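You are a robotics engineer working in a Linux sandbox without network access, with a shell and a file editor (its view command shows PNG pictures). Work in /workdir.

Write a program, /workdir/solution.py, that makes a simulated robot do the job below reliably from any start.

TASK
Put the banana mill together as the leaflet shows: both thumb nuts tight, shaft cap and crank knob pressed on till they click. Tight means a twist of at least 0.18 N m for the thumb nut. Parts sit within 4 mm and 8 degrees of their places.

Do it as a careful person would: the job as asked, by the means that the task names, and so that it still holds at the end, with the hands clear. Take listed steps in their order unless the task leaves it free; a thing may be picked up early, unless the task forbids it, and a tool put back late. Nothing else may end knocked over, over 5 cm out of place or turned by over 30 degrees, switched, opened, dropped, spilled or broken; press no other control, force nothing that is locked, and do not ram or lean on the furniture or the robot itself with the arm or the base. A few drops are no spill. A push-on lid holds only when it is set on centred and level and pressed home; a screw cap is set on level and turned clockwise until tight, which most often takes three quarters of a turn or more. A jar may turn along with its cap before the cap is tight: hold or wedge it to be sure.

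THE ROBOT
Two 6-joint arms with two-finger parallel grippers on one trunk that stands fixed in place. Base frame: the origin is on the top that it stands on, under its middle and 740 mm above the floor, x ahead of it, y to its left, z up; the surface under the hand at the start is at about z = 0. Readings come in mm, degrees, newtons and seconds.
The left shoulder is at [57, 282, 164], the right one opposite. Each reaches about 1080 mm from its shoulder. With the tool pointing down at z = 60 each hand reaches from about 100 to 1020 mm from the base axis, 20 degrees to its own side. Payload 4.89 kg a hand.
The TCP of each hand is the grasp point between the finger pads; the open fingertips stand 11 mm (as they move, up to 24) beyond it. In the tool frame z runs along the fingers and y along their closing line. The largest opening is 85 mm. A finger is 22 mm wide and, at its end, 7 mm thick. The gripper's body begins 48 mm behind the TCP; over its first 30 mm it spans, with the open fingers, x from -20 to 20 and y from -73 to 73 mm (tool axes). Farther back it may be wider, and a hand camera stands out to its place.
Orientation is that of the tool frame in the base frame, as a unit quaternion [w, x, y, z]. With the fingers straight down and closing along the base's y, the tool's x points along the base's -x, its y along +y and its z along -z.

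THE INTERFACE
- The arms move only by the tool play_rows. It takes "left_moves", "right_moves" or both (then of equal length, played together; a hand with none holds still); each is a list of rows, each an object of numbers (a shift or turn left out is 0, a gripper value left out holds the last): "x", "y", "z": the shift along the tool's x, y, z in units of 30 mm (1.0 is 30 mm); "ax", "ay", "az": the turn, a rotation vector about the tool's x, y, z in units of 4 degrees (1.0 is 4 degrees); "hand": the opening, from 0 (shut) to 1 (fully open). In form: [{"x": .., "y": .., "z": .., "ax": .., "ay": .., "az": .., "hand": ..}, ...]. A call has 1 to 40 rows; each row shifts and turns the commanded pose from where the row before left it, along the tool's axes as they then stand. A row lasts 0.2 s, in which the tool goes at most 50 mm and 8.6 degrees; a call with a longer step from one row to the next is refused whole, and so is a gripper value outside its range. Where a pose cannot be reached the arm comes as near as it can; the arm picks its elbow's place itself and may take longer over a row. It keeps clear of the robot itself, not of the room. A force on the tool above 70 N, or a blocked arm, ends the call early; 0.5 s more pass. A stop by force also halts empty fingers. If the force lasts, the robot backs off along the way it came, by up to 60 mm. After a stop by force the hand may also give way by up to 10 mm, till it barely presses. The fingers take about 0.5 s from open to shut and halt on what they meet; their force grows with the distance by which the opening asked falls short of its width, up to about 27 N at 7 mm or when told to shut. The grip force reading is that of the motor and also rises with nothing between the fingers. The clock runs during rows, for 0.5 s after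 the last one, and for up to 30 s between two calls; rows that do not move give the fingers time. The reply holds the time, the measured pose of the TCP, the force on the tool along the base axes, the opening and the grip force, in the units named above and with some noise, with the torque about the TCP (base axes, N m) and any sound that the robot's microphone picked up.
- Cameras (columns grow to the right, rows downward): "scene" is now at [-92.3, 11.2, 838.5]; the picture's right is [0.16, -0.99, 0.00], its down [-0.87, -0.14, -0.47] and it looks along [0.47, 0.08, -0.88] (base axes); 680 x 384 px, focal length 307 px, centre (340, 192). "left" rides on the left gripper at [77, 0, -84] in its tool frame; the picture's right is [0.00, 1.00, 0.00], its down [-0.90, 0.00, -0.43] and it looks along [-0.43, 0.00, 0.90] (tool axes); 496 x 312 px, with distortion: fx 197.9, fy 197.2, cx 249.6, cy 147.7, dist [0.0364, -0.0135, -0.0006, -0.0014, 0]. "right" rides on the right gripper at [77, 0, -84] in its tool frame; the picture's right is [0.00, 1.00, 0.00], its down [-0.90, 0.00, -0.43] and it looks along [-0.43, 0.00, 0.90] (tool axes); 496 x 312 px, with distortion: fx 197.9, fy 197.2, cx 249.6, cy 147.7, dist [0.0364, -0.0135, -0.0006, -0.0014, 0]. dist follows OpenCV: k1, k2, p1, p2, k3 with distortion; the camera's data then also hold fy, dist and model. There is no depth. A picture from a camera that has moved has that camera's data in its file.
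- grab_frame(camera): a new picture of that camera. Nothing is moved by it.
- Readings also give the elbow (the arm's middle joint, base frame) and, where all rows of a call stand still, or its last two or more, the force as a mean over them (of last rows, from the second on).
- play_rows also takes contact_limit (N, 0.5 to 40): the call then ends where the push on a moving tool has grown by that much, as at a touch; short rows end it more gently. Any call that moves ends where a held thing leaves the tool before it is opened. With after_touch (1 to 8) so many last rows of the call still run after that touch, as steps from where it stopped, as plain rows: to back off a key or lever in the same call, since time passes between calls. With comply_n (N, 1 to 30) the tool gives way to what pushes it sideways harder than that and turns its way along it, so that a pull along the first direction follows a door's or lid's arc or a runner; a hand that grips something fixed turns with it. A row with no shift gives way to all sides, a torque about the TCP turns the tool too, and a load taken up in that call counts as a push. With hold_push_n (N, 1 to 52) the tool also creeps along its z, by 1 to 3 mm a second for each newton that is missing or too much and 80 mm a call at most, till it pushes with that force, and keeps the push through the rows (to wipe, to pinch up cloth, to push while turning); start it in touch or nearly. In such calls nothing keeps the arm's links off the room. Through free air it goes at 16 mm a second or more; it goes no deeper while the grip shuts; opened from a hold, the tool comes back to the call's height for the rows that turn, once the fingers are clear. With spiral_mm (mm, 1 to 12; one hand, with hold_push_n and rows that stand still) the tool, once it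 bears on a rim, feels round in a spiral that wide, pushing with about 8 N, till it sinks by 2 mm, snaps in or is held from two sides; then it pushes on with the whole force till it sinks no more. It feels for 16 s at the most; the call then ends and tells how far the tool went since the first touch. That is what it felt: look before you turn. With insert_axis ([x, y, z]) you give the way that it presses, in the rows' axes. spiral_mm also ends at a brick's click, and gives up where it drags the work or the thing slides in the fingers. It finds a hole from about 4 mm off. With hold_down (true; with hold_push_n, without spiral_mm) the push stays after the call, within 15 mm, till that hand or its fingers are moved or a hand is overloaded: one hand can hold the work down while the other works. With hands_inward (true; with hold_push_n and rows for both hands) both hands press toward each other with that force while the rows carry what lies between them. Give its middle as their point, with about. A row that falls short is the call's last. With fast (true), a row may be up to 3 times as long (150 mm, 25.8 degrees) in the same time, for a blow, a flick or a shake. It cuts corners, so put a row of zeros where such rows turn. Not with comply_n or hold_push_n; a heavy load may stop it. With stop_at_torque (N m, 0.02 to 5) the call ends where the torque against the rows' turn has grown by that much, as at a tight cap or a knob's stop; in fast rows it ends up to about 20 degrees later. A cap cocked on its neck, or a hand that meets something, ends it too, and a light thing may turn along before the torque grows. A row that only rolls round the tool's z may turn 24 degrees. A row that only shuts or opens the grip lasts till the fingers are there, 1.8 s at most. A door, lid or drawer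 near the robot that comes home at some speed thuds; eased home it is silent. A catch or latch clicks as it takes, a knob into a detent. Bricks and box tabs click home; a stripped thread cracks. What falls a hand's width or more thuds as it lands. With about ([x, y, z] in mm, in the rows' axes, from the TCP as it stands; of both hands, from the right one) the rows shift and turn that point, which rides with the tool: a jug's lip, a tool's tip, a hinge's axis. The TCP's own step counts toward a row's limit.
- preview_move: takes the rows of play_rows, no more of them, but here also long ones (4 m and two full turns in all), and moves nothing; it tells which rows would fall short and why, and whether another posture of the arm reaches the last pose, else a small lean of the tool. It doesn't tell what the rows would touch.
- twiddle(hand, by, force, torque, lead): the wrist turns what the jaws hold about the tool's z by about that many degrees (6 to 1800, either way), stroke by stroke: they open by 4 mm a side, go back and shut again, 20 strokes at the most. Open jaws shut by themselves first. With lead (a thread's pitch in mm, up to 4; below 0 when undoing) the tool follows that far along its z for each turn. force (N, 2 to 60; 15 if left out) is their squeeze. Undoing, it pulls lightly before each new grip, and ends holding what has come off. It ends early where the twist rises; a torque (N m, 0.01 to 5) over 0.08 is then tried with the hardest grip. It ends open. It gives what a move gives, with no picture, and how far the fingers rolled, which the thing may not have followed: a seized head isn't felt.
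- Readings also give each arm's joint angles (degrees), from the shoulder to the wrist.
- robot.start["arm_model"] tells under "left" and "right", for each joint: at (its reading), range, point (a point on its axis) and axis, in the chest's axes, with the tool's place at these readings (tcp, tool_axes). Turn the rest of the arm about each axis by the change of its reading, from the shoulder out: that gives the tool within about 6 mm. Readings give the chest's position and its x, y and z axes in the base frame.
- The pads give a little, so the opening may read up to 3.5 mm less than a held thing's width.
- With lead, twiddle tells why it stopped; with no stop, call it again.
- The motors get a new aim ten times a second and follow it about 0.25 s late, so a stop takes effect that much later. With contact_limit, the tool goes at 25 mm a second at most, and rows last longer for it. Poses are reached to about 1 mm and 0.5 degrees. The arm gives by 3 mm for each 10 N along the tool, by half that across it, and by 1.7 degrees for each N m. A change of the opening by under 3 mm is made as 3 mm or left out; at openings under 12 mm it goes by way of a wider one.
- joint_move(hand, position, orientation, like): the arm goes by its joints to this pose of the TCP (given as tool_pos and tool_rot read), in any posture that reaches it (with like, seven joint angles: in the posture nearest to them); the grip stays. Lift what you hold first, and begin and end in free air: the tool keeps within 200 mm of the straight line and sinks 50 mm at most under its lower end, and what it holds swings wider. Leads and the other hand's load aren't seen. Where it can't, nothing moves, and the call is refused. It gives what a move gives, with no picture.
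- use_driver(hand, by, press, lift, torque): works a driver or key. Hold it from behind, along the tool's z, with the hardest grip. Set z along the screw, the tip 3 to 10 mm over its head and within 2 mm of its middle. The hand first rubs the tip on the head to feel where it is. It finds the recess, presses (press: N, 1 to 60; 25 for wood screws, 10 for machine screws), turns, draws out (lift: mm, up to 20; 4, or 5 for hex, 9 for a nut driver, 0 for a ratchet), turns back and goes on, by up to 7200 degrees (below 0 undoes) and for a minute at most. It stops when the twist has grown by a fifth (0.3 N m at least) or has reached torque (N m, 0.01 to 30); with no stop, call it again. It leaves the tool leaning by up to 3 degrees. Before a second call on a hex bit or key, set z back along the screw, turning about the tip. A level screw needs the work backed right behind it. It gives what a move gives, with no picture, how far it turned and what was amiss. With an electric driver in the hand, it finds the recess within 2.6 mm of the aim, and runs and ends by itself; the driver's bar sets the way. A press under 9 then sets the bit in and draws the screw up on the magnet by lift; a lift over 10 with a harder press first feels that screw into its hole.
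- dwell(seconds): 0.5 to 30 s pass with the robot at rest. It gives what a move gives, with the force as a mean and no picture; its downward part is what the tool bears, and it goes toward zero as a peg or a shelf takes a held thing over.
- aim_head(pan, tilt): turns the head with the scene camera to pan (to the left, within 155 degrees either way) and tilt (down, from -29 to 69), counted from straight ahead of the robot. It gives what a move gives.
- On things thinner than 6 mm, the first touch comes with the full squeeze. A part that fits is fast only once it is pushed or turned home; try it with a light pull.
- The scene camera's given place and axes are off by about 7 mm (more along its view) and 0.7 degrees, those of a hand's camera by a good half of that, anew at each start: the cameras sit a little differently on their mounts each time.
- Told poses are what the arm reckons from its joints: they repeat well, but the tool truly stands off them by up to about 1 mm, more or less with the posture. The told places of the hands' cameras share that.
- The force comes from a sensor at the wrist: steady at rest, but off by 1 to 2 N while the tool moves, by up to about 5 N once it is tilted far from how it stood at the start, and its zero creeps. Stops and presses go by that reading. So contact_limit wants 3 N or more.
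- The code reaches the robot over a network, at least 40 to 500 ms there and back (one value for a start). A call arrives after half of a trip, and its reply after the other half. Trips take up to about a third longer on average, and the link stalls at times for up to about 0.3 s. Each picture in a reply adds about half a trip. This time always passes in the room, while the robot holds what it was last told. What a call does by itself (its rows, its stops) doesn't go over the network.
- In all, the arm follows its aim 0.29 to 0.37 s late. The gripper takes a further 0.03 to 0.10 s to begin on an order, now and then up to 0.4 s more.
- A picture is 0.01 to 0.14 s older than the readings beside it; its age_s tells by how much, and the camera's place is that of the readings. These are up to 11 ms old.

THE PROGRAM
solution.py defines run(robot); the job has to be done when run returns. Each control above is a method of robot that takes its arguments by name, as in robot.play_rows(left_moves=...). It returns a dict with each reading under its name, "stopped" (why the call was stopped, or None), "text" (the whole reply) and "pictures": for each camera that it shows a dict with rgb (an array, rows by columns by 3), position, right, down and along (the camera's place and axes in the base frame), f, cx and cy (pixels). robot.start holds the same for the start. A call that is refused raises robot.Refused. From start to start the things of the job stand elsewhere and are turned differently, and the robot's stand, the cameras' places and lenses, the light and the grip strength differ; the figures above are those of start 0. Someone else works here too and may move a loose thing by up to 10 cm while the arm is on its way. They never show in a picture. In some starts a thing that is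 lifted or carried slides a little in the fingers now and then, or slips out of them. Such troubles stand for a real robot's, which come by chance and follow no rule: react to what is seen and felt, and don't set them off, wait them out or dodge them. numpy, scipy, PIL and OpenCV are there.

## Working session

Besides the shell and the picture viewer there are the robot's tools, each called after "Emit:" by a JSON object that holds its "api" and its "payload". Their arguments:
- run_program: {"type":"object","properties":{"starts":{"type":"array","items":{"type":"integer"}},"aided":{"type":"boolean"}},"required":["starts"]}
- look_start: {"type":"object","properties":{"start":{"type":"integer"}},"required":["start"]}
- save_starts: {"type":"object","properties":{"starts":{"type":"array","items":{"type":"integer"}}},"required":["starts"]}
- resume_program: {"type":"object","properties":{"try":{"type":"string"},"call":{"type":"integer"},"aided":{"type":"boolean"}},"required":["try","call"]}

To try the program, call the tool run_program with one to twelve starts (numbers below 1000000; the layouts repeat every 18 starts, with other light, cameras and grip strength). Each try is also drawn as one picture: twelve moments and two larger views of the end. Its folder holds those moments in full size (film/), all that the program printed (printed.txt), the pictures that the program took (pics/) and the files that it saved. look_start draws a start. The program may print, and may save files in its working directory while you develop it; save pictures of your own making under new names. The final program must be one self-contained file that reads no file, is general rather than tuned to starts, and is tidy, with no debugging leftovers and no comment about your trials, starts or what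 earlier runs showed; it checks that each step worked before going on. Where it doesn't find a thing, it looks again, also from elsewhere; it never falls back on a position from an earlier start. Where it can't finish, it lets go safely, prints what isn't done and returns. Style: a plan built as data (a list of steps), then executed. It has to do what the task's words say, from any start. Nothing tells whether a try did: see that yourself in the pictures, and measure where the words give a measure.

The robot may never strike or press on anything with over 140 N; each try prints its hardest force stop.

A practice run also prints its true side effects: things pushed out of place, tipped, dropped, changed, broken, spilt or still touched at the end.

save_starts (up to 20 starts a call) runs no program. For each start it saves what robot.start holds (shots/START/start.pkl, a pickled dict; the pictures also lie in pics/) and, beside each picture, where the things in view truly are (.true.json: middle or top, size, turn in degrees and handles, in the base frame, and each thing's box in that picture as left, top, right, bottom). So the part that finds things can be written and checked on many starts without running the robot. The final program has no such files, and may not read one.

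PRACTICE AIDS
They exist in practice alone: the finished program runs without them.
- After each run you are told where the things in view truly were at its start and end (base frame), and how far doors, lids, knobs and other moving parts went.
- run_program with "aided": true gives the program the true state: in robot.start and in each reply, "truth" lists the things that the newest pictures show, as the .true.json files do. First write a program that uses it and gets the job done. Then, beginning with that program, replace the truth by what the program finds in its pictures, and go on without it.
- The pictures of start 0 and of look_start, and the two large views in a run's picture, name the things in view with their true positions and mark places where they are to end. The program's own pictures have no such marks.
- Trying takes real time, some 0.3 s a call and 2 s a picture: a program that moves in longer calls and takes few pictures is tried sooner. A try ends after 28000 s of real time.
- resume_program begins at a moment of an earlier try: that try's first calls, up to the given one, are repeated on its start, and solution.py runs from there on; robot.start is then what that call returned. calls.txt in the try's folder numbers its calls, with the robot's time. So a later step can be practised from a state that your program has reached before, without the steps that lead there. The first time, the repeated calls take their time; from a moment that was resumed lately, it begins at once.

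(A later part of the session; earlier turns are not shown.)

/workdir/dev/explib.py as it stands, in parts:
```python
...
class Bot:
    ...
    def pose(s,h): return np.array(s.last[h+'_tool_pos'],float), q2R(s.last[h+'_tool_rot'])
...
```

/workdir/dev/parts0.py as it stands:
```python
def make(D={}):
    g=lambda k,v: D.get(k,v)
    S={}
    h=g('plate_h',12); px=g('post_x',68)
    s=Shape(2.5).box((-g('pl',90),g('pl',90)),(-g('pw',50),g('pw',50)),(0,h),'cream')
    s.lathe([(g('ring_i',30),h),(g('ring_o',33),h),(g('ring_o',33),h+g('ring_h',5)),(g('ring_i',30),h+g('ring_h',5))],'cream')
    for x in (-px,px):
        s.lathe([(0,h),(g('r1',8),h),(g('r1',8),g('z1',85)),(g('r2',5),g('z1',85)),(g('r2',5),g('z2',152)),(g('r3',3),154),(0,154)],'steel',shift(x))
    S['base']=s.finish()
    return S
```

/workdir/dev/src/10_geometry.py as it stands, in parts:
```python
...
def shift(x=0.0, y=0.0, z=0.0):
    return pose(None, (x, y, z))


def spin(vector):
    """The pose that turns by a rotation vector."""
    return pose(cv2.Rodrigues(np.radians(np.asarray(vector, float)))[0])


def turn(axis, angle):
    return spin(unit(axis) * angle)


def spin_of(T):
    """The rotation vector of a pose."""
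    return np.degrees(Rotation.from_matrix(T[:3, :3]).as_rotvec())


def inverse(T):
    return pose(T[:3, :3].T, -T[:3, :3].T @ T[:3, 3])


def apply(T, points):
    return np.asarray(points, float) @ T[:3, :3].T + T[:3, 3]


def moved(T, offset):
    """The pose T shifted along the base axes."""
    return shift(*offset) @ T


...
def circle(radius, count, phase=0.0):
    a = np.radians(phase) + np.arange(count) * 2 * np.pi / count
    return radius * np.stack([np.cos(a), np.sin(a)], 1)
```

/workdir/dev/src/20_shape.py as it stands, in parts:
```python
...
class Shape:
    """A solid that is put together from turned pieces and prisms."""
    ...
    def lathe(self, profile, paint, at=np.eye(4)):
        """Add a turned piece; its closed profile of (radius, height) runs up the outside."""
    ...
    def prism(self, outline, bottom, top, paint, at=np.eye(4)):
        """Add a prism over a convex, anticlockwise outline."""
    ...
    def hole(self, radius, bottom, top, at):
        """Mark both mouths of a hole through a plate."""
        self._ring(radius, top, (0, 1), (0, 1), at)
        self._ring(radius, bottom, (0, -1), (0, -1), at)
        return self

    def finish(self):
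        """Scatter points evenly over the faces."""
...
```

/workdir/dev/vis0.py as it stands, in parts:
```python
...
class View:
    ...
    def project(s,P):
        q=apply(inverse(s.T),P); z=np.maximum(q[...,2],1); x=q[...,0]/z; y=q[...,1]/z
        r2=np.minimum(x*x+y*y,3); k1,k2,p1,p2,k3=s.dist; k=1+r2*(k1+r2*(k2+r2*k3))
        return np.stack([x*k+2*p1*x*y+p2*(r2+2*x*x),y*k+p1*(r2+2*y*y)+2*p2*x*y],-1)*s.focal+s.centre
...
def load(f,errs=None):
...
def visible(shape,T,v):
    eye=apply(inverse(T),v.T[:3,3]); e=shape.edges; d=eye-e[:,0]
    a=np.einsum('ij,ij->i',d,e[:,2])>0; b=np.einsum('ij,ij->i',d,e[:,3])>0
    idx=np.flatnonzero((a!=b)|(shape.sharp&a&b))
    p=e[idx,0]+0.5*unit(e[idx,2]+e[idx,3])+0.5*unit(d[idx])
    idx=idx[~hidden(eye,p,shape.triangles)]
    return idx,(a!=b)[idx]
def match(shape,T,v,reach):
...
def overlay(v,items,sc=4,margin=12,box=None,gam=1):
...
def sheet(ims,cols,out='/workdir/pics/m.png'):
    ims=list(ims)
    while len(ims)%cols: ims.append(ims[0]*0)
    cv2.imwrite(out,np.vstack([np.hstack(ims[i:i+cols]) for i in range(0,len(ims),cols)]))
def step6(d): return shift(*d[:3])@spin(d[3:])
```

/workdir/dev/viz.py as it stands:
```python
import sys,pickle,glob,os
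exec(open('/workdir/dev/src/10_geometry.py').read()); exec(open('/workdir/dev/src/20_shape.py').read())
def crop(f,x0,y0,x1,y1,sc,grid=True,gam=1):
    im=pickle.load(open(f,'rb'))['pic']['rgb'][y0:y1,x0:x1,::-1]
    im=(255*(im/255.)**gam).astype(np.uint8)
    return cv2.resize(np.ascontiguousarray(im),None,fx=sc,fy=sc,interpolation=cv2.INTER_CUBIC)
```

View /workdir/pics/m.png

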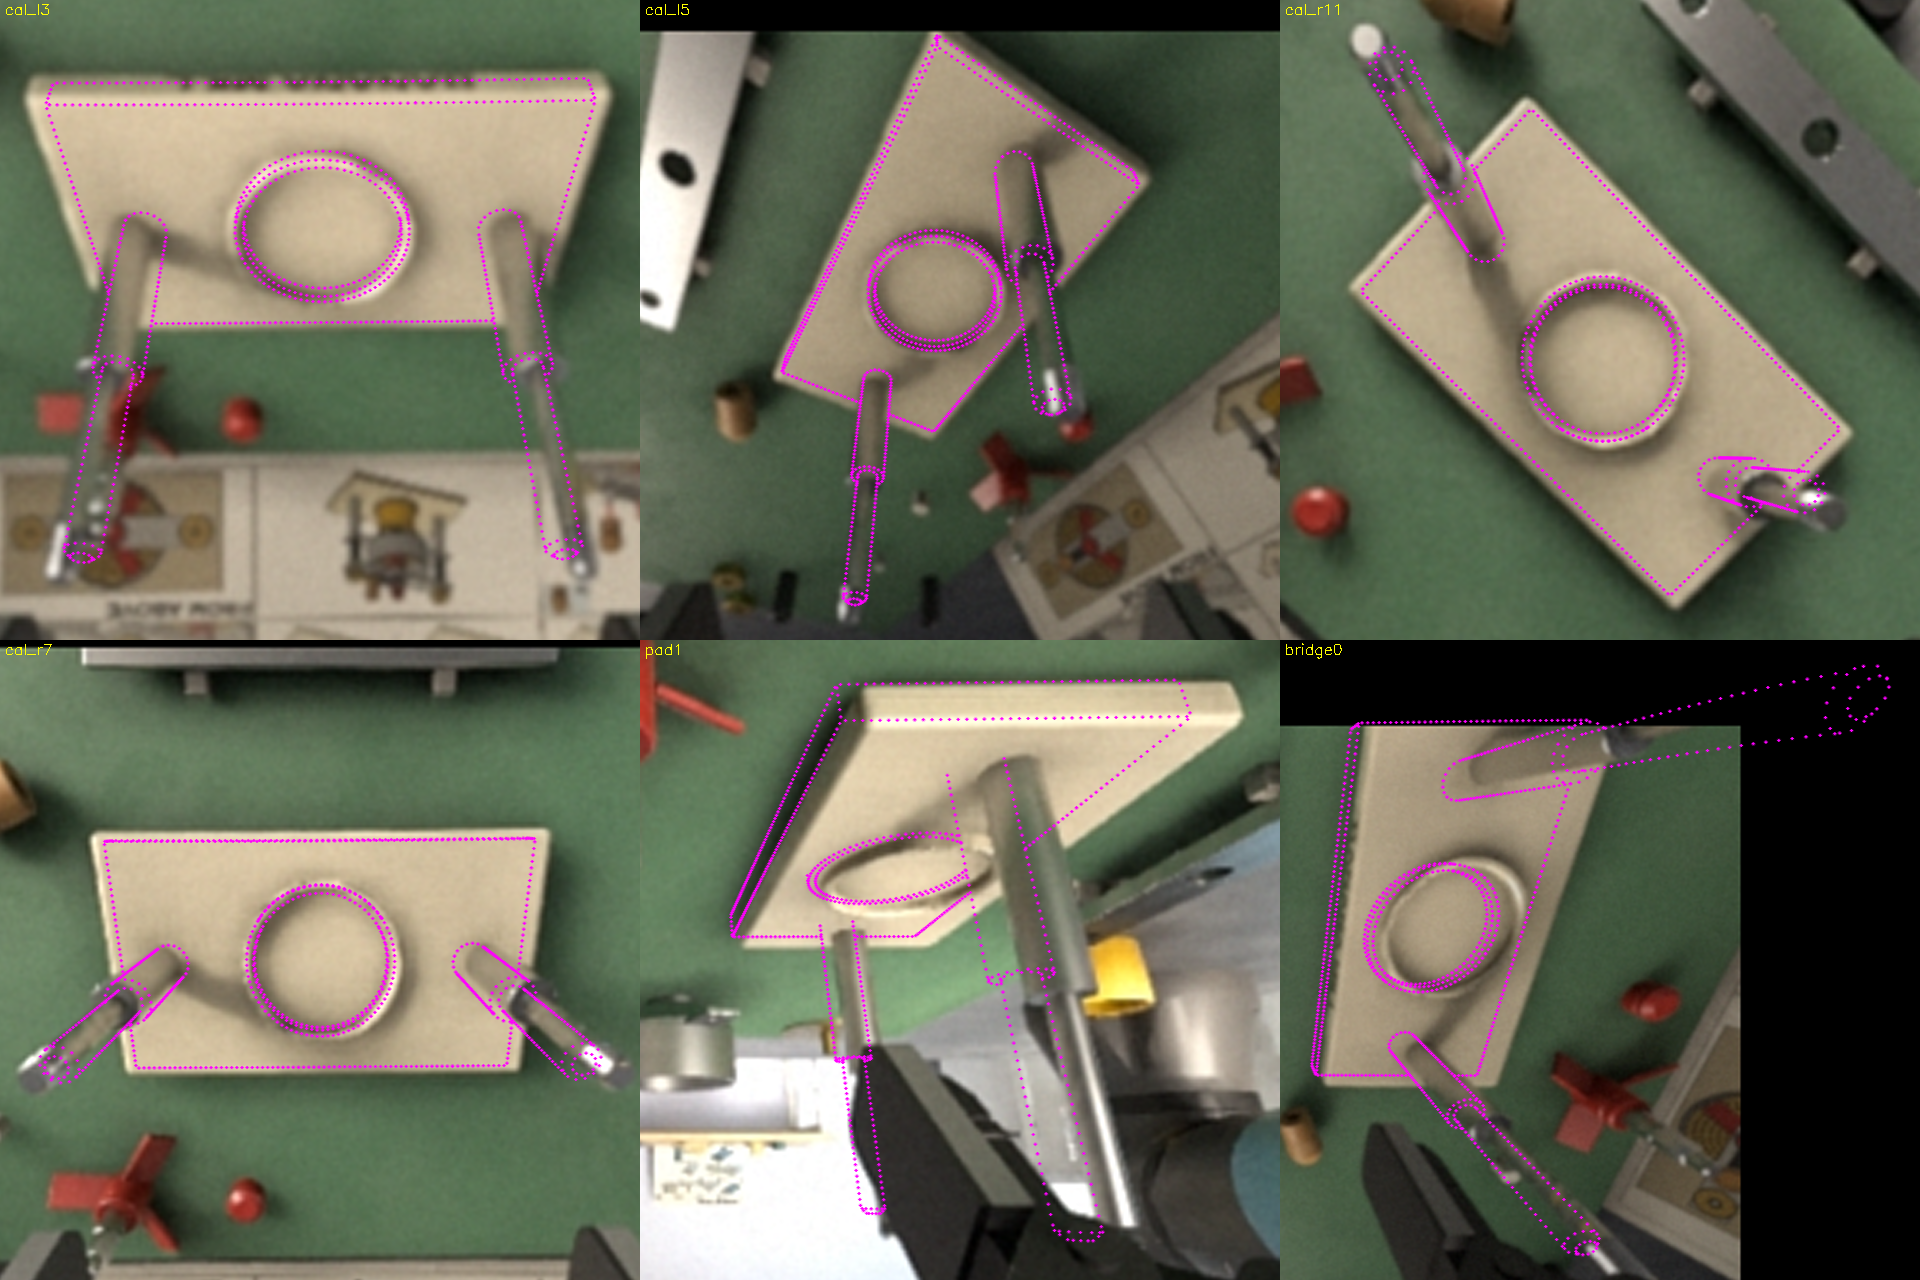

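```bash
cd /workdir/dev && cat > calib0.py <<'EOF'
exec(open('/workdir/dev/vis0.py').read())
from scipy.optimize import least_squares
V=[load(f) for f in sorted(glob.glob('/workdir/runs/005_start0/cal*.pkl'))]
s=Shape(2.5).box((-90,90),(-50,50),(0,12),'cream').finish(); T0=shift(375,120,16)@turn(Z,-90)
x=np.zeros(12+1+6+1)
def setp(x):
    for v in V:
        i=0 if v.cam=='left' else 1; v.err=step6(x[6*i:6*i+6])
def TT(x,v):
    i=0 if v.cam=='left' else 1; return moved(T0,[*x[13+3*i:15+3*i],0])@turn(Z,x[15+3*i])
def pts(x,idx): return s.edges[idx,0]*np.array([1+x[19]/90,1+x[19]/50,1+x[12]/12])
for reach in (10,6,4,2.5,2,2):
    setp(x); Ms=[]
    s2=Shape(2.5); s2.__dict__.update(s.__dict__); s2.edges=s.edges.copy(); s2.edges[:,0]=pts(x,np.arange(len(s.edges))); s2.triangles=s.triangles*np.array([1,1,1+x[12]/12])
    for v in V:
        idx,P,uv,n,off,c=match(s2,TT(x,v),v,reach); vi,vo=visible(s2,TT(x,v),v); o=np.isin(idx,vi[vo])
        Ms.append((idx[o],(uv+n*off[:,None])[o],n[o]))
    def res(x):
        setp(x); return np.concatenate([np.einsum('ij,ij->i',v.project(apply(TT(x,v),pts(x,i)))-t,n) for v,(i,t,n) in zip(V,Ms)])
    r=least_squares(res,x,loss='cauchy',f_scale=0.4); x=r.x
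    print(reach,x[:6],x[6:12],x[12:],np.median(abs(r.fun)))
setp(x)
for v,(i,t,n) in zip(V,Ms):
    r=np.einsum('ij,ij->i',v.project(apply(TT(x,v),pts(x,i)))-t,n); w=abs(r)<1
    print(v.name,len(r),np.median(abs(r)).round(2),np.linalg.lstsq(n[w],r[w],rcond=None)[0])
pickle.dump({'left':step6(x[:6]),'right':step6(x[6:12])},open('err0.pkl','wb'))
exec(open('parts0.py').read())
S=make({'plate_h':12+x[12]})
E=pickle.load(open('err0.pkl','rb'))
W=[V[3],V[5],V[8],V[11]]+[load('/workdir/runs/004_start0/%s.pkl'%n,E) for n in ('pad1','bridge0')]
sheet([overlay(v,[(S['base'],TT(x,v))],640) for v in W],3)
EOF
python3 calib0.py
```

```text
10 [-0.55 -1.61  1.53 -0.13  0.16  0.29] [-2.68  7.16  1.83  0.4   0.35  0.06] [ 2.83 -0.41 -0.84 -0.07  0.16  0.38  0.45 -0.01] 0.16065671084442704
6 [-0.71 -1.76  1.77 -0.14  0.18  0.33] [-2.96  7.5   2.19  0.47  0.44 -0.06] [ 2.86 -0.42 -0.83 -0.1   0.14  0.4   0.6  -0.09] 0.1509483532050112
4 [-0.54 -1.74  1.79 -0.14  0.16  0.29] [-2.97  7.46  2.19  0.47  0.45 -0.08] [ 2.87 -0.42 -0.83 -0.07  0.14  0.4   0.63 -0.09] 0.1499985959264498
2.5 [-0.58 -1.45  1.84 -0.09  0.17  0.27] [-2.96  7.48  2.16  0.47  0.45 -0.09] [ 2.88 -0.42 -0.84 -0.05  0.14  0.4   0.64 -0.08] 0.1456967456787972
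2 [-0.55 -1.18  1.91 -0.04  0.17  0.24] [-2.98  7.42  2.13  0.46  0.46 -0.09] [ 2.86 -0.42 -0.84 -0.03  0.14  0.4   0.64 -0.08] 0.14109419172958806
2 [-0.68 -1.25  1.89 -0.05  0.19  0.26] [-2.99  7.42  2.13  0.46  0.46 -0.08] [ 2.87 -0.43 -0.84 -0.03  0.14  0.4   0.63 -0.08] 0.14333730950142332
cal_l0 231 0.14 [-0.16  0.09]
cal_l1 218 0.08 [ 0.04 -0.05]
cal_l2 218 0.12 [ 0.07 -0.14]
cal_l3 219 0.25 [0.05 0.01]
cal_l4 223 0.16 [-0.03  0.11]
cal_l5 217 0.2 [-0.29 -0.05]
cal_l6 224 0.13 [0.11 0.01]
cal_r10 220 0.16 [-0.04 -0.07]
cal_r11 222 0.15 [ 0.   -0.16]
cal_r12 214 0.31 [-0.23  0.11]
cal_r13 223 0.14 [0.05 0.08]
cal_r7 233 0.1 [-0.01  0.08]
cal_r8 218 0.08 [0.   0.08]
cal_r9 220 0.19 [-0.05 -0.14]
```

View /workdir/pics/m.png

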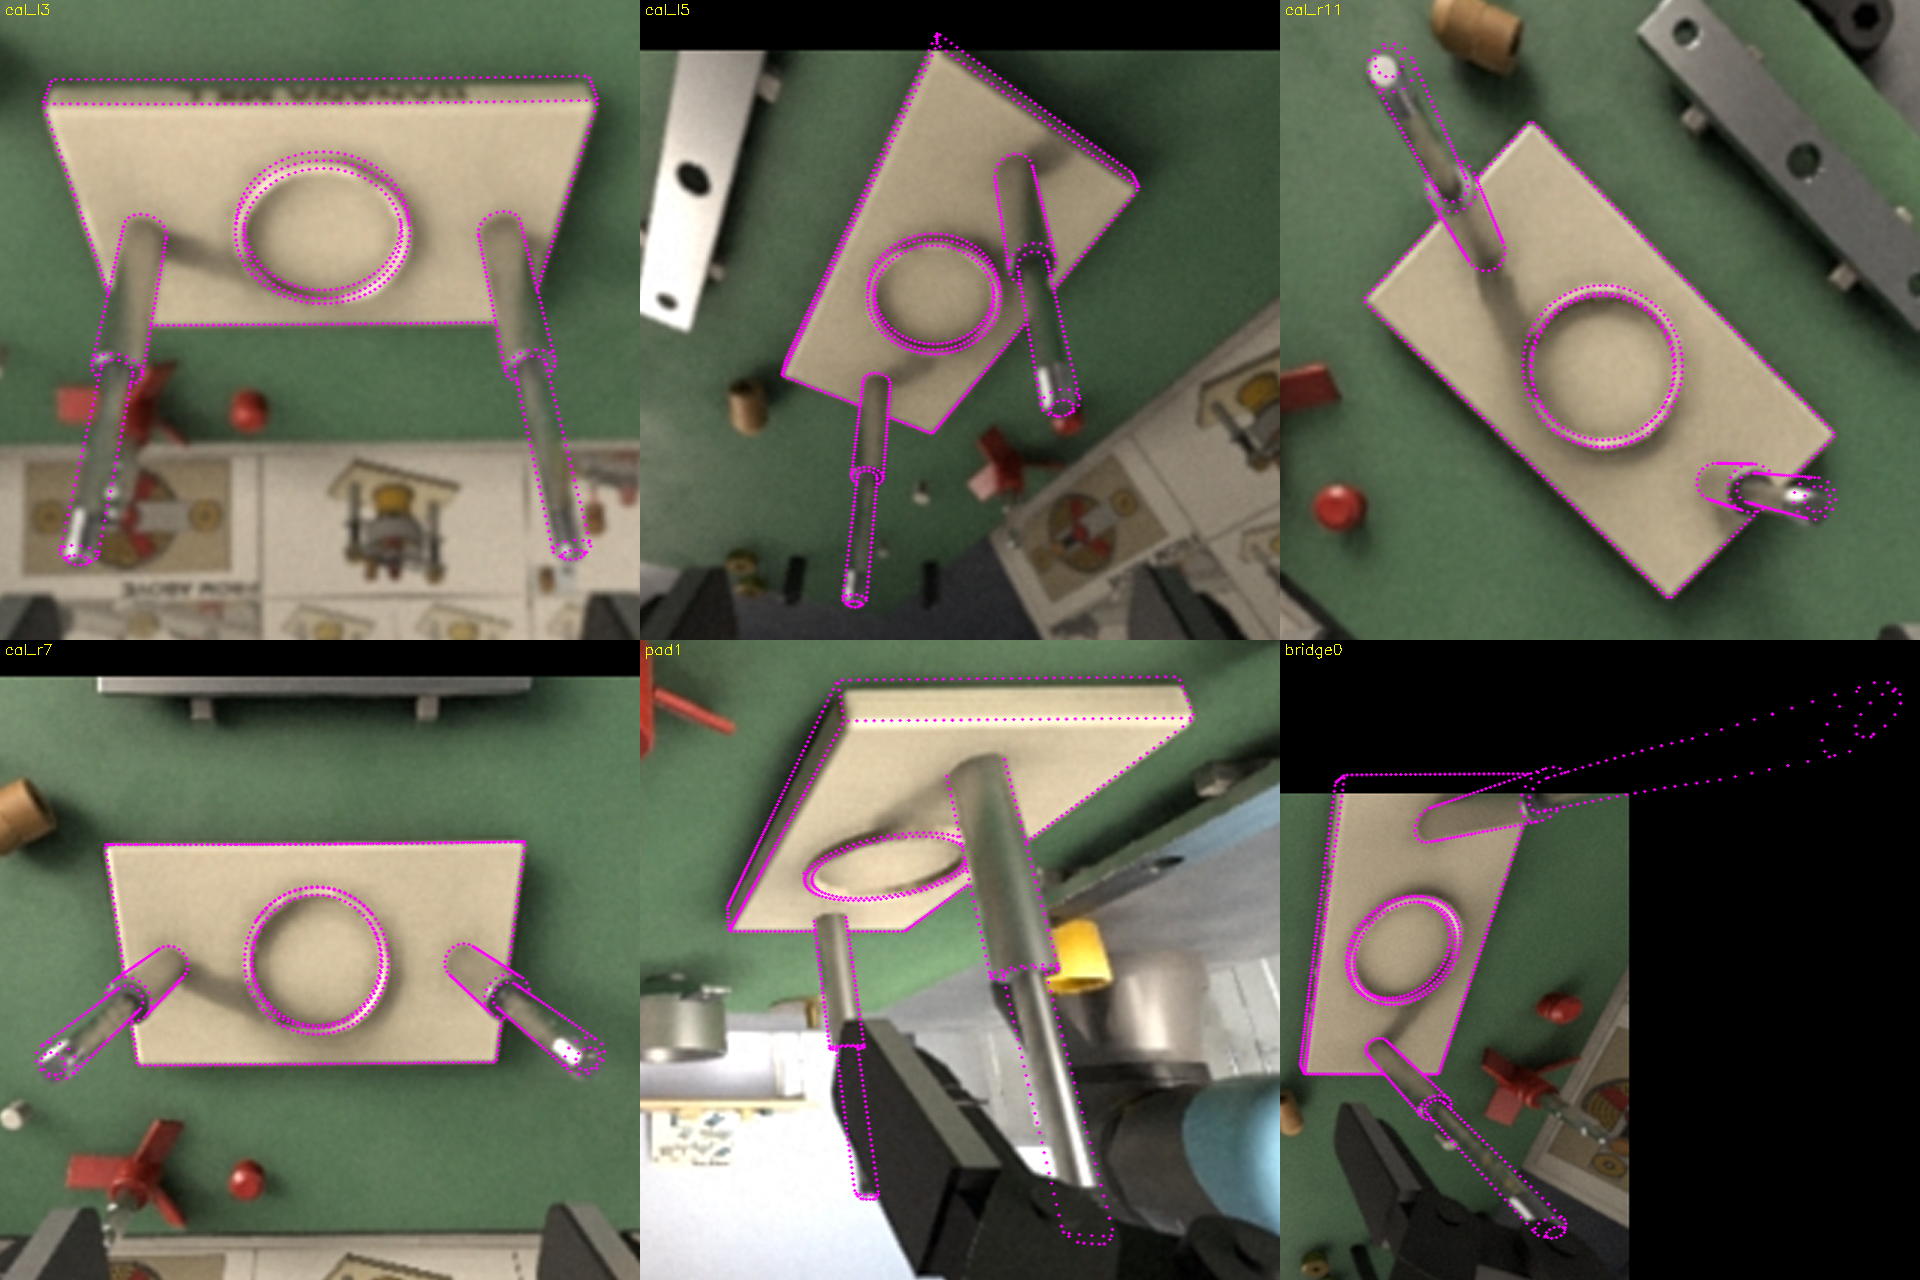

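```bash
cd /workdir/dev && cat > hand0.py <<'EOF'
exec(open('/workdir/dev/vis0.py').read())
E=pickle.load(open('err0.pkl','rb'))
def tip(w): return 11+np.sqrt(57.15**2-(w/2-5)**2)-43.1
def boxes(w):
    t=tip(w); h=w/2; B=[]
    for s in (1,-1):
        B.append(((-11,11),sorted((s*h,s*(h+7.5))),(t-37.5,t)))
        B.append(((-14,14),sorted((s*h,s*(h+22))),(t-52,t-33)))
        B.append(((-19,19),sorted((s*max(h-25,0),s*(66+0.17*h))),(-85,t-52)))
    B+= [((-20,20),(-43,43),(-90,-48)),((-38,38),(-38,38),(-145,-88)),((-57,-38),(-17,17),(-110,-70)),((38,97),(-15,15),(-108,-72))]
    return B
ims=[]
P={0:(399.7,129.7,339.2,0,85),1:(399.7,129.9,340.8,90,85),2:(399.5,129.6,339.8,90,42),4:(399.8,129.9,340.9,90,0),5:(399.7,130,340.5,-90,0),3:(400.5,130,339.7,90,21.2)}
for k,(x,y,z,yaw,w) in P.items():
    v=load('/workdir/runs/005_start0/hand%d.pkl'%k,E); T=shift(x,y,z)@turn(Z,yaw)@turn(Y,180)
    s=Shape(3)
    for b in boxes(w): s.box(*b,'black')
    ims.append(overlay(v,[(s.finish(),T)],640,gam=0.6))
sheet(ims,3)
ims=[]
for k,w in ((1,85.2),(2,42),(3,21.2),(4,0)):
    v=load('/workdir/runs/005_start0/fing%d.pkl'%k,E); T=v.told@inverse(shift(76.6,0.2,-84.8)@spin([-19.95,-19.98,88.38]))
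    s=Shape(3)
    for b in boxes(w)[0:6:3]: s.box(*b,'black')
    ims.append(overlay(v,[(s.finish(),T)],640,gam=0.6))
for n in ('cal_r7','cal_r12'):
    v=load('/workdir/runs/005_start0/%s.pkl'%n,E); T=v.told@inverse(shift(76.5,0.7,-83.9)@spin([-19.95,-19.98,88.38]))
    s=Shape(3)
    for b in boxes(85)[0:6:3]: s.box(*b,'black')
    ims.append(overlay(v,[(s.finish(),T)],640,gam=0.6))
sheet(ims,3,'/workdir/pics/m1.png')
EOF
python3 hand0.py
```

```text
(no output)
```

View /workdir/pics/m.png

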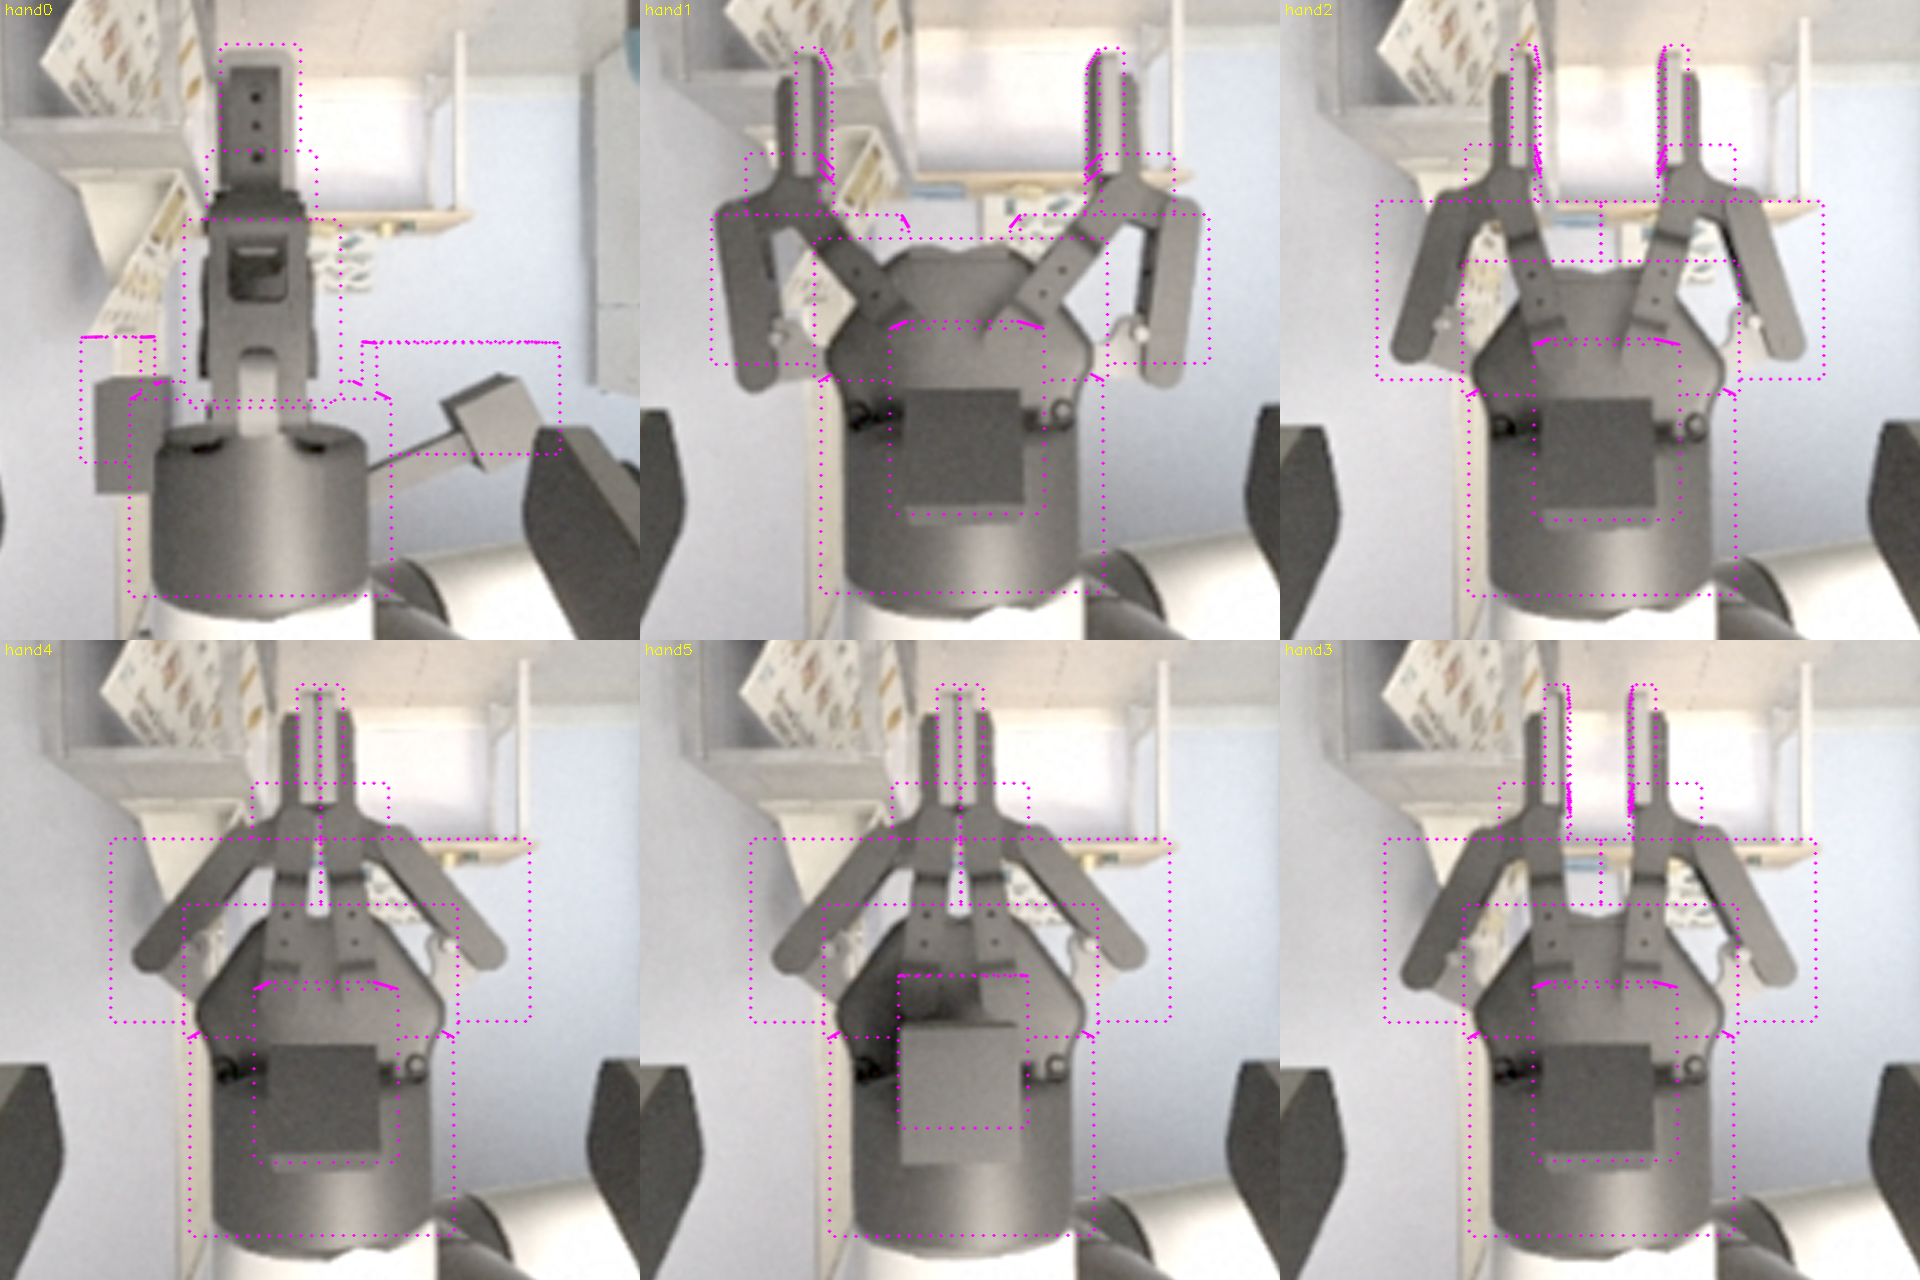

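View /workdir/pics/m1.png

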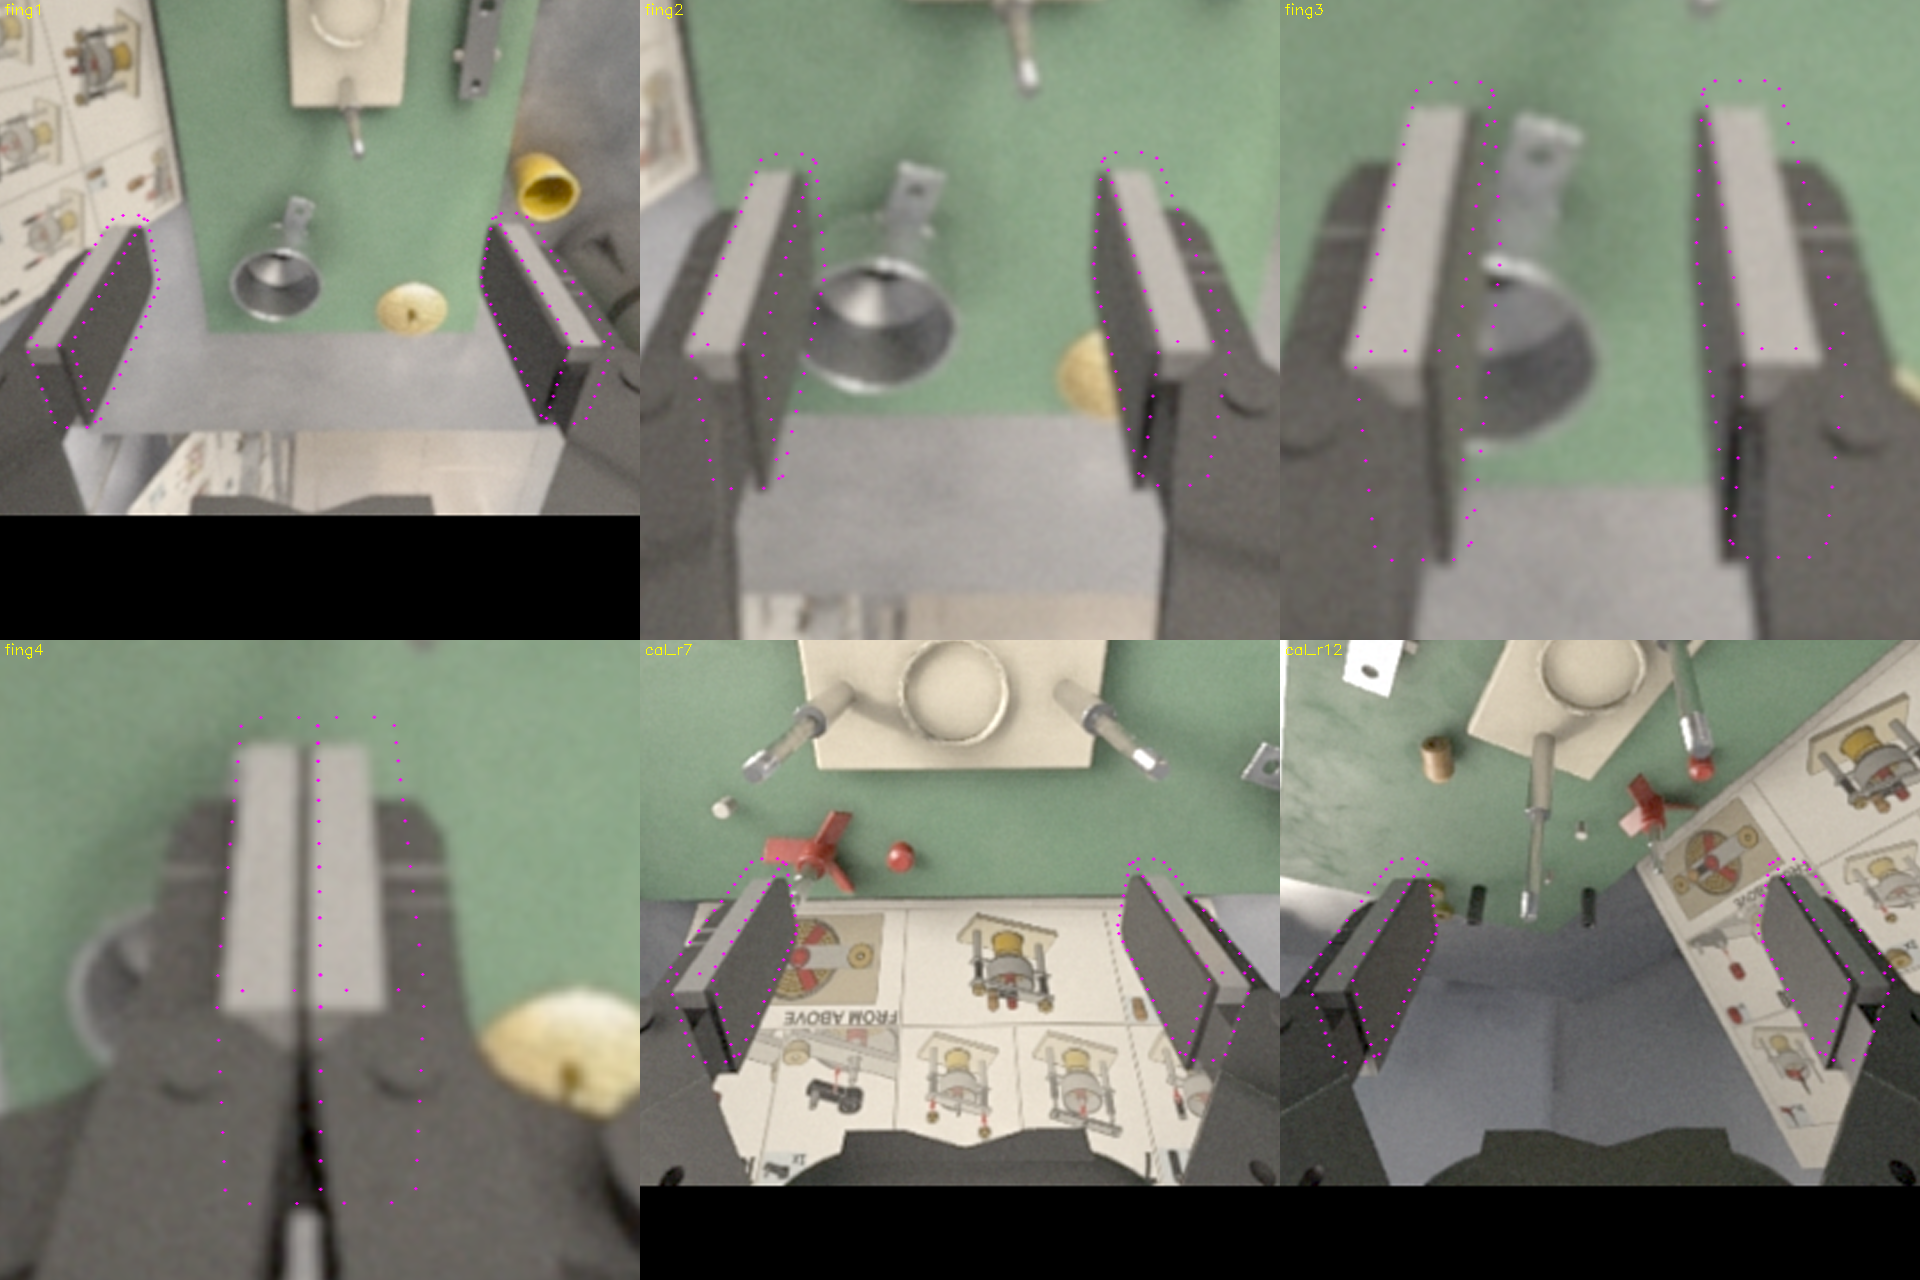

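```bash
cd /workdir/dev/src && cat > 30_models.py <<'EOF'


# ---------------------------------------------------------------------------
# The things of the job. A part's origin is under its axis, and its z points up
# as it sits in the mill. The mill's x runs from the left post to the right one.
# ---------------------------------------------------------------------------

BOARD_TOP = 16.0
POST_X = 68.0
PLATE_TOP = 15.0
CRANK_ARM = 39.0


def base_shape():
    s = Shape(2.5).box((-90, 90), (-50, 50), (3, PLATE_TOP), 'cream')
    s.lathe([(30, 15), (33, 15), (33, 19), (30, 19)], 'cream')
    for x in (-POST_X, POST_X):
        s.lathe([(0, 15), (8, 15), (8, 85), (4, 85), (4, 153), (3, 154), (0, 154)], 'steel', shift(x))
    return s.finish()


def board_shape():
    s = Shape(8).box((-400, 400), (-165, 165), (0, BOARD_TOP), 'green')
    return s.finish()


def cup_shape():
    return Shape(2).lathe([(0, 0), (26, 0), (28, 40), (25.5, 40), (24, 3), (0, 3)], 'yellow').finish()


def hopper_shape():
    s = Shape(2).lathe([(15, 0), (17, 0), (34, 22), (45.5, 26), (45.5, 64), (42.5, 64), (42.5, 30), (33, 30),
                        (33, 25)], 'steel')
    for side in (0, 180):
        s.box((45, 81), (-12, 12), (36, 39), 'steel', turn(Z, side))
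        s.hole(5, 36, 39, turn(Z, side) @ shift(POST_X))
    return s.finish()


def sieve_shape():
    return Shape(2).lathe([(0, 0), (41.5, 0), (41.5, 3), (6, 3), (6, 22), (4, 24), (0, 24)], 'brass').finish()


def paddle_shape():
    s = Shape().lathe([(7, 0), (10, 0), (10, 30), (0, 30), (0, 22), (7, 22)], 'red')
    for side in (0, 120, 240):
        s.box((9.5, 39), (-1.2, 1.2), (-10, 10), 'red', turn(Z, side) @ shift(z=8) @ turn(X, 45))
    s.lathe([(0, 30), (6, 30), (6, 54), (0, 54)], 'steel')
    s.prism(circle(5.5, 6), 54, 64, 'steel')
    return s.lathe([(0, 64), (4, 64), (4, 73), (3, 74), (0, 74)], 'steel').finish()


def sleeve_shape():
    return Shape().lathe([(5, 0), (9, 0), (9, 43), (5, 43)], 'black').finish()


def bridge_shape():
    s = Shape(2).box((-82, 82), (-13, 13), (0, 8), 'steel')
    return s.hole(7, 0, 8, shift()).hole(5, 0, 8, shift(POST_X)).hole(5, 0, 8, shift(-POST_X)).finish()


def nut_shape():
    return Shape().lathe([(4.3, 0), (9, 0), (9, 5), (13.3, 5), (13.3, 15), (4.3, 15)], 'brass').finish()


def crank_shape():
    s = Shape().lathe([(6, 0), (12.5, 0), (12.5, 11), (6, 11)], 'black')
    s.box((10, 45.5), (-7, 7), (0, 9), 'black')
    return s.lathe([(0, 9), (4, 9), (4, 23), (3, 24), (0, 24)], 'steel', shift(CRANK_ARM)).finish()


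def cap_shape():
    return Shape(1).lathe([(4, 0), (9.5, 0), (9.5, 12), (6, 16), (0, 16), (0, 10), (4, 10)], 'red').finish()


def knob_shape():
    return Shape(1).lathe([(4, 0), (10, 0), (10, 14), (11.5, 24), (7, 32), (0, 32), (0, 14), (4, 14)], 'wood').finish()


# ---------------------------------------------------------------------------
# The hand, in the tool frame.
# ---------------------------------------------------------------------------

FULL_WIDTH = 85.0
DOWN = turn(Y, 180)


def fingertip(width):
    """How far the fingertips stand beyond the TCP at this opening."""
    return np.sqrt(57.5 ** 2 - (width / 2 - 5.7) ** 2) - 33.2


def hand_boxes(width):
    """Boxes (rows of low and high corner) that enclose the fingers, the body and the camera."""
    tip, half = fingertip(width), width / 2
    finger = [((-11, half, tip - 37.5), (11, half + 7, tip)),
              ((-8, half + 6, tip - 42), (8, half + 12.5, tip - 6)),
              ((-15, max(half - 6, 0), tip - 62), (15, half + 32, tip - 42)),
              ((-20, half * 0.3, -92), (20, 62 + half * 0.27, tip - 58))]
    mirrored = [((lo[0], -hi[1], lo[2]), (hi[0], -lo[1], hi[2])) for lo, hi in finger]
    body = [((-20, -42, -100), (20, 42, -48)), ((-37, -37, -150), (37, 37, -96)),
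            ((-56, -16, -122), (-30, 16, -80)), ((60, -15, -118), (100, 15, -78)), ((30, -8, -120), (70, 8, -98))]
    return np.array(finger + mirrored + body, float)


def boxes_shape(boxes, spacing=50):
    s = Shape(spacing)
    for low, high in boxes:
        s.box(*zip(low, high), 'black')
    return s


def pads_shape(width):
    return boxes_shape(hand_boxes(width)[[0, 4]], 1.5).finish()
EOF
cd .. && cat > calib1.py <<'EOF'
exec(open('/workdir/dev/vis0.py').read()); exec(open('/workdir/dev/src/30_models.py').read())
from scipy.optimize import least_squares
st=pickle.load(open('/workdir/shots/0/start.pkl','rb'))
MT={h:inverse(pose(Rotation.from_quat(np.roll(st[h+'_tool_rot'],-1)).as_matrix(),st[h+'_tool_pos']))@View(st['pictures'][h]).told for h in ('left','right')}
V=[load(f) for f in sorted(glob.glob('/workdir/runs/005_start0/cal*.pkl'))]
FV=[(v,85.2) for v in V]+[(load('/workdir/runs/005_start0/fing%d.pkl'%k),w) for k,w in ((2,42),(3,21.2))]
s=Shape(2.5).box((-90,90),(-50,50),(3,15),'cream').finish(); T0=shift(375,120,16)@turn(Z,-90)
x=np.zeros(12+6+4); E=pickle.load(open('err0.pkl','rb'))
for i,h in enumerate(('left','right')): x[6*i:6*i+3]=E[h][:3,3]; x[6*i+3:6*i+6]=spin_of(E[h])
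def setp(x):
    for v,_ in FV:
        i=0 if v.cam=='left' else 1; v.err=step6(x[6*i:6*i+6])
def TT(x,v):
    i=0 if v.cam=='left' else 1; return moved(T0,[*x[12+3*i:14+3*i],x[18]])@turn(Z,x[14+3*i])
def pads(w):
    t=fingertip(w); s=Shape(1.5)
    for g in (1,-1): s.box((-11,11),sorted((g*w/2,g*(w/2+7))),(t-37.5,t),'k')
    return s.finish()
PS={w:pads(w) for w in (85.2,42,21.2)}
def fp(x,w,i):
    p=PS[w].edges[i,0].copy(); p[:,2]+=x[19]; p[:,1]+=np.sign(p[:,1])*np.where(abs(p[:,1])>w/2+3,x[20],x[21]); return p
for reach in (6,4,3,2,2,1.5):
    setp(x); Ms=[]; Fs=[]
    for v in V:
        idx,P,uv,n,off,c=match(s,TT(x,v),v,reach); vi,vo=visible(s,TT(x,v),v); o=np.isin(idx,vi[vo])&(s.edges[idx,0,2]>14)
        Ms.append((idx[o],(uv+n*off[:,None])[o],n[o]))
    for v,w in FV:
        T=v.told@inverse(MT[v.cam]); idx,P,uv,n,off,c=match(PS[w],T@shift(z=x[19]),v,reach); p=PS[w].edges[idx,0]
        o=((p[:,0]>10.9)|(p[:,2]>fingertip(w)-0.1)|((p[:,0]<-10.9)&(abs(p[:,1])<w/2+1)))
        Fs.append((T,idx[o],(uv+n*off[:,None])[o],n[o]))
    def res(x):
        setp(x); return np.concatenate([np.einsum('ij,ij->i',v.project(apply(TT(x,v),s.edges[i,0]))-t,n) for v,(i,t,n) in zip(V,Ms)]+
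           [0.5*np.einsum('ij,ij->i',v.project(apply(T,fp(x,w,i)))-t,n) for (v,w),(T,i,t,n) in zip(FV,Fs)])
    r=least_squares(res,x,loss='cauchy',f_scale=0.4); x=r.x
    print(reach,x[:6],x[6:12],x[12:],np.median(abs(r.fun)))
setp(x)
for v,(i,t,n) in zip(V,Ms):
    r=np.einsum('ij,ij->i',v.project(apply(TT(x,v),s.edges[i,0]))-t,n); w=abs(r)<1
    print(v.name,len(r),np.median(abs(r)).round(2),np.linalg.lstsq(n[w],r[w],rcond=None)[0])
pickle.dump({'left':step6(x[:6]),'right':step6(x[6:12])},open('err1.pkl','wb'))
ims=[]
for k in (0,10,15):
    v,w=FV[k]
    for g in (0,1):
        T=Fs[k][0]@shift(z=x[19]); c=v.project(apply(T,[0,(2*g-1)*(w/2+3),-3]))
        ims.append(overlay(v,[(PS[w],T)],500,box=(*c,52),gam=0.6))
sheet(ims,3)
EOF
python3 calib1.py
```

```text
6 [ 0.89 -1.37  1.61 -0.08 -0.06  0.14] [-3.23  6.55  2.12  0.31  0.5  -0.04] [-0.44 -0.84 -0.03  0.1   0.39  0.58 -0.33 -0.41 -0.5   0.02] 0.20908018261973918
4 [ 1.06 -1.56  1.47 -0.12 -0.1   0.16] [-3.41  6.35  2.08  0.27  0.55 -0.14] [-0.45 -0.85 -0.05  0.1   0.38  0.69 -0.31 -0.36 -0.46  0.09] 0.194269928094181
3 [ 1.13 -1.78  1.31 -0.17 -0.12  0.17] [-3.54  6.3   2.05  0.26  0.6  -0.21] [-0.45 -0.85 -0.07  0.1   0.38  0.77 -0.27 -0.31 -0.32  0.12] 0.18034939668196595
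2 [ 1.1  -2.06  1.23 -0.22 -0.11  0.16] [-3.56  6.28  2.07  0.26  0.6  -0.22] [-0.45 -0.85 -0.05  0.1   0.38  0.79 -0.27 -0.14 -0.18  0.13] 0.15605515443932327
2 [ 1.09 -2.15  1.23 -0.23 -0.11  0.16] [-3.57  6.28  2.08  0.26  0.61 -0.24] [-0.45 -0.85 -0.05  0.1   0.38  0.8  -0.28 -0.09 -0.15  0.14] 0.15434898741067382
1.5 [ 1.04 -2.25  1.21 -0.25 -0.09  0.14] [-3.5   6.29  2.07  0.26  0.59 -0.19] [-0.46 -0.86 -0.03  0.1   0.38  0.75 -0.28 -0.02 -0.11  0.15] 0.14379092513036762
cal_l0 147 0.16 [-0.19  0.12]
cal_l1 218 0.11 [-0.   -0.04]
cal_l2 218 0.1 [-0.01 -0.14]
cal_l3 141 0.16 [ 0.07 -0.17]
cal_l4 223 0.16 [-0.03  0.12]
cal_l5 107 0.14 [ 0.07 -0.11]
cal_l6 223 0.18 [ 0.2  -0.03]
cal_r10 217 0.14 [-0.09 -0.05]
cal_r11 222 0.2 [-0.04 -0.18]
cal_r12 108 0.3 [0.31 0.17]
cal_r13 223 0.13 [-0.02  0.03]
cal_r7 151 0.15 [-0.03  0.2 ]
cal_r8 218 0.11 [0.03 0.05]
cal_r9 219 0.15 [-0.1  -0.13]
```

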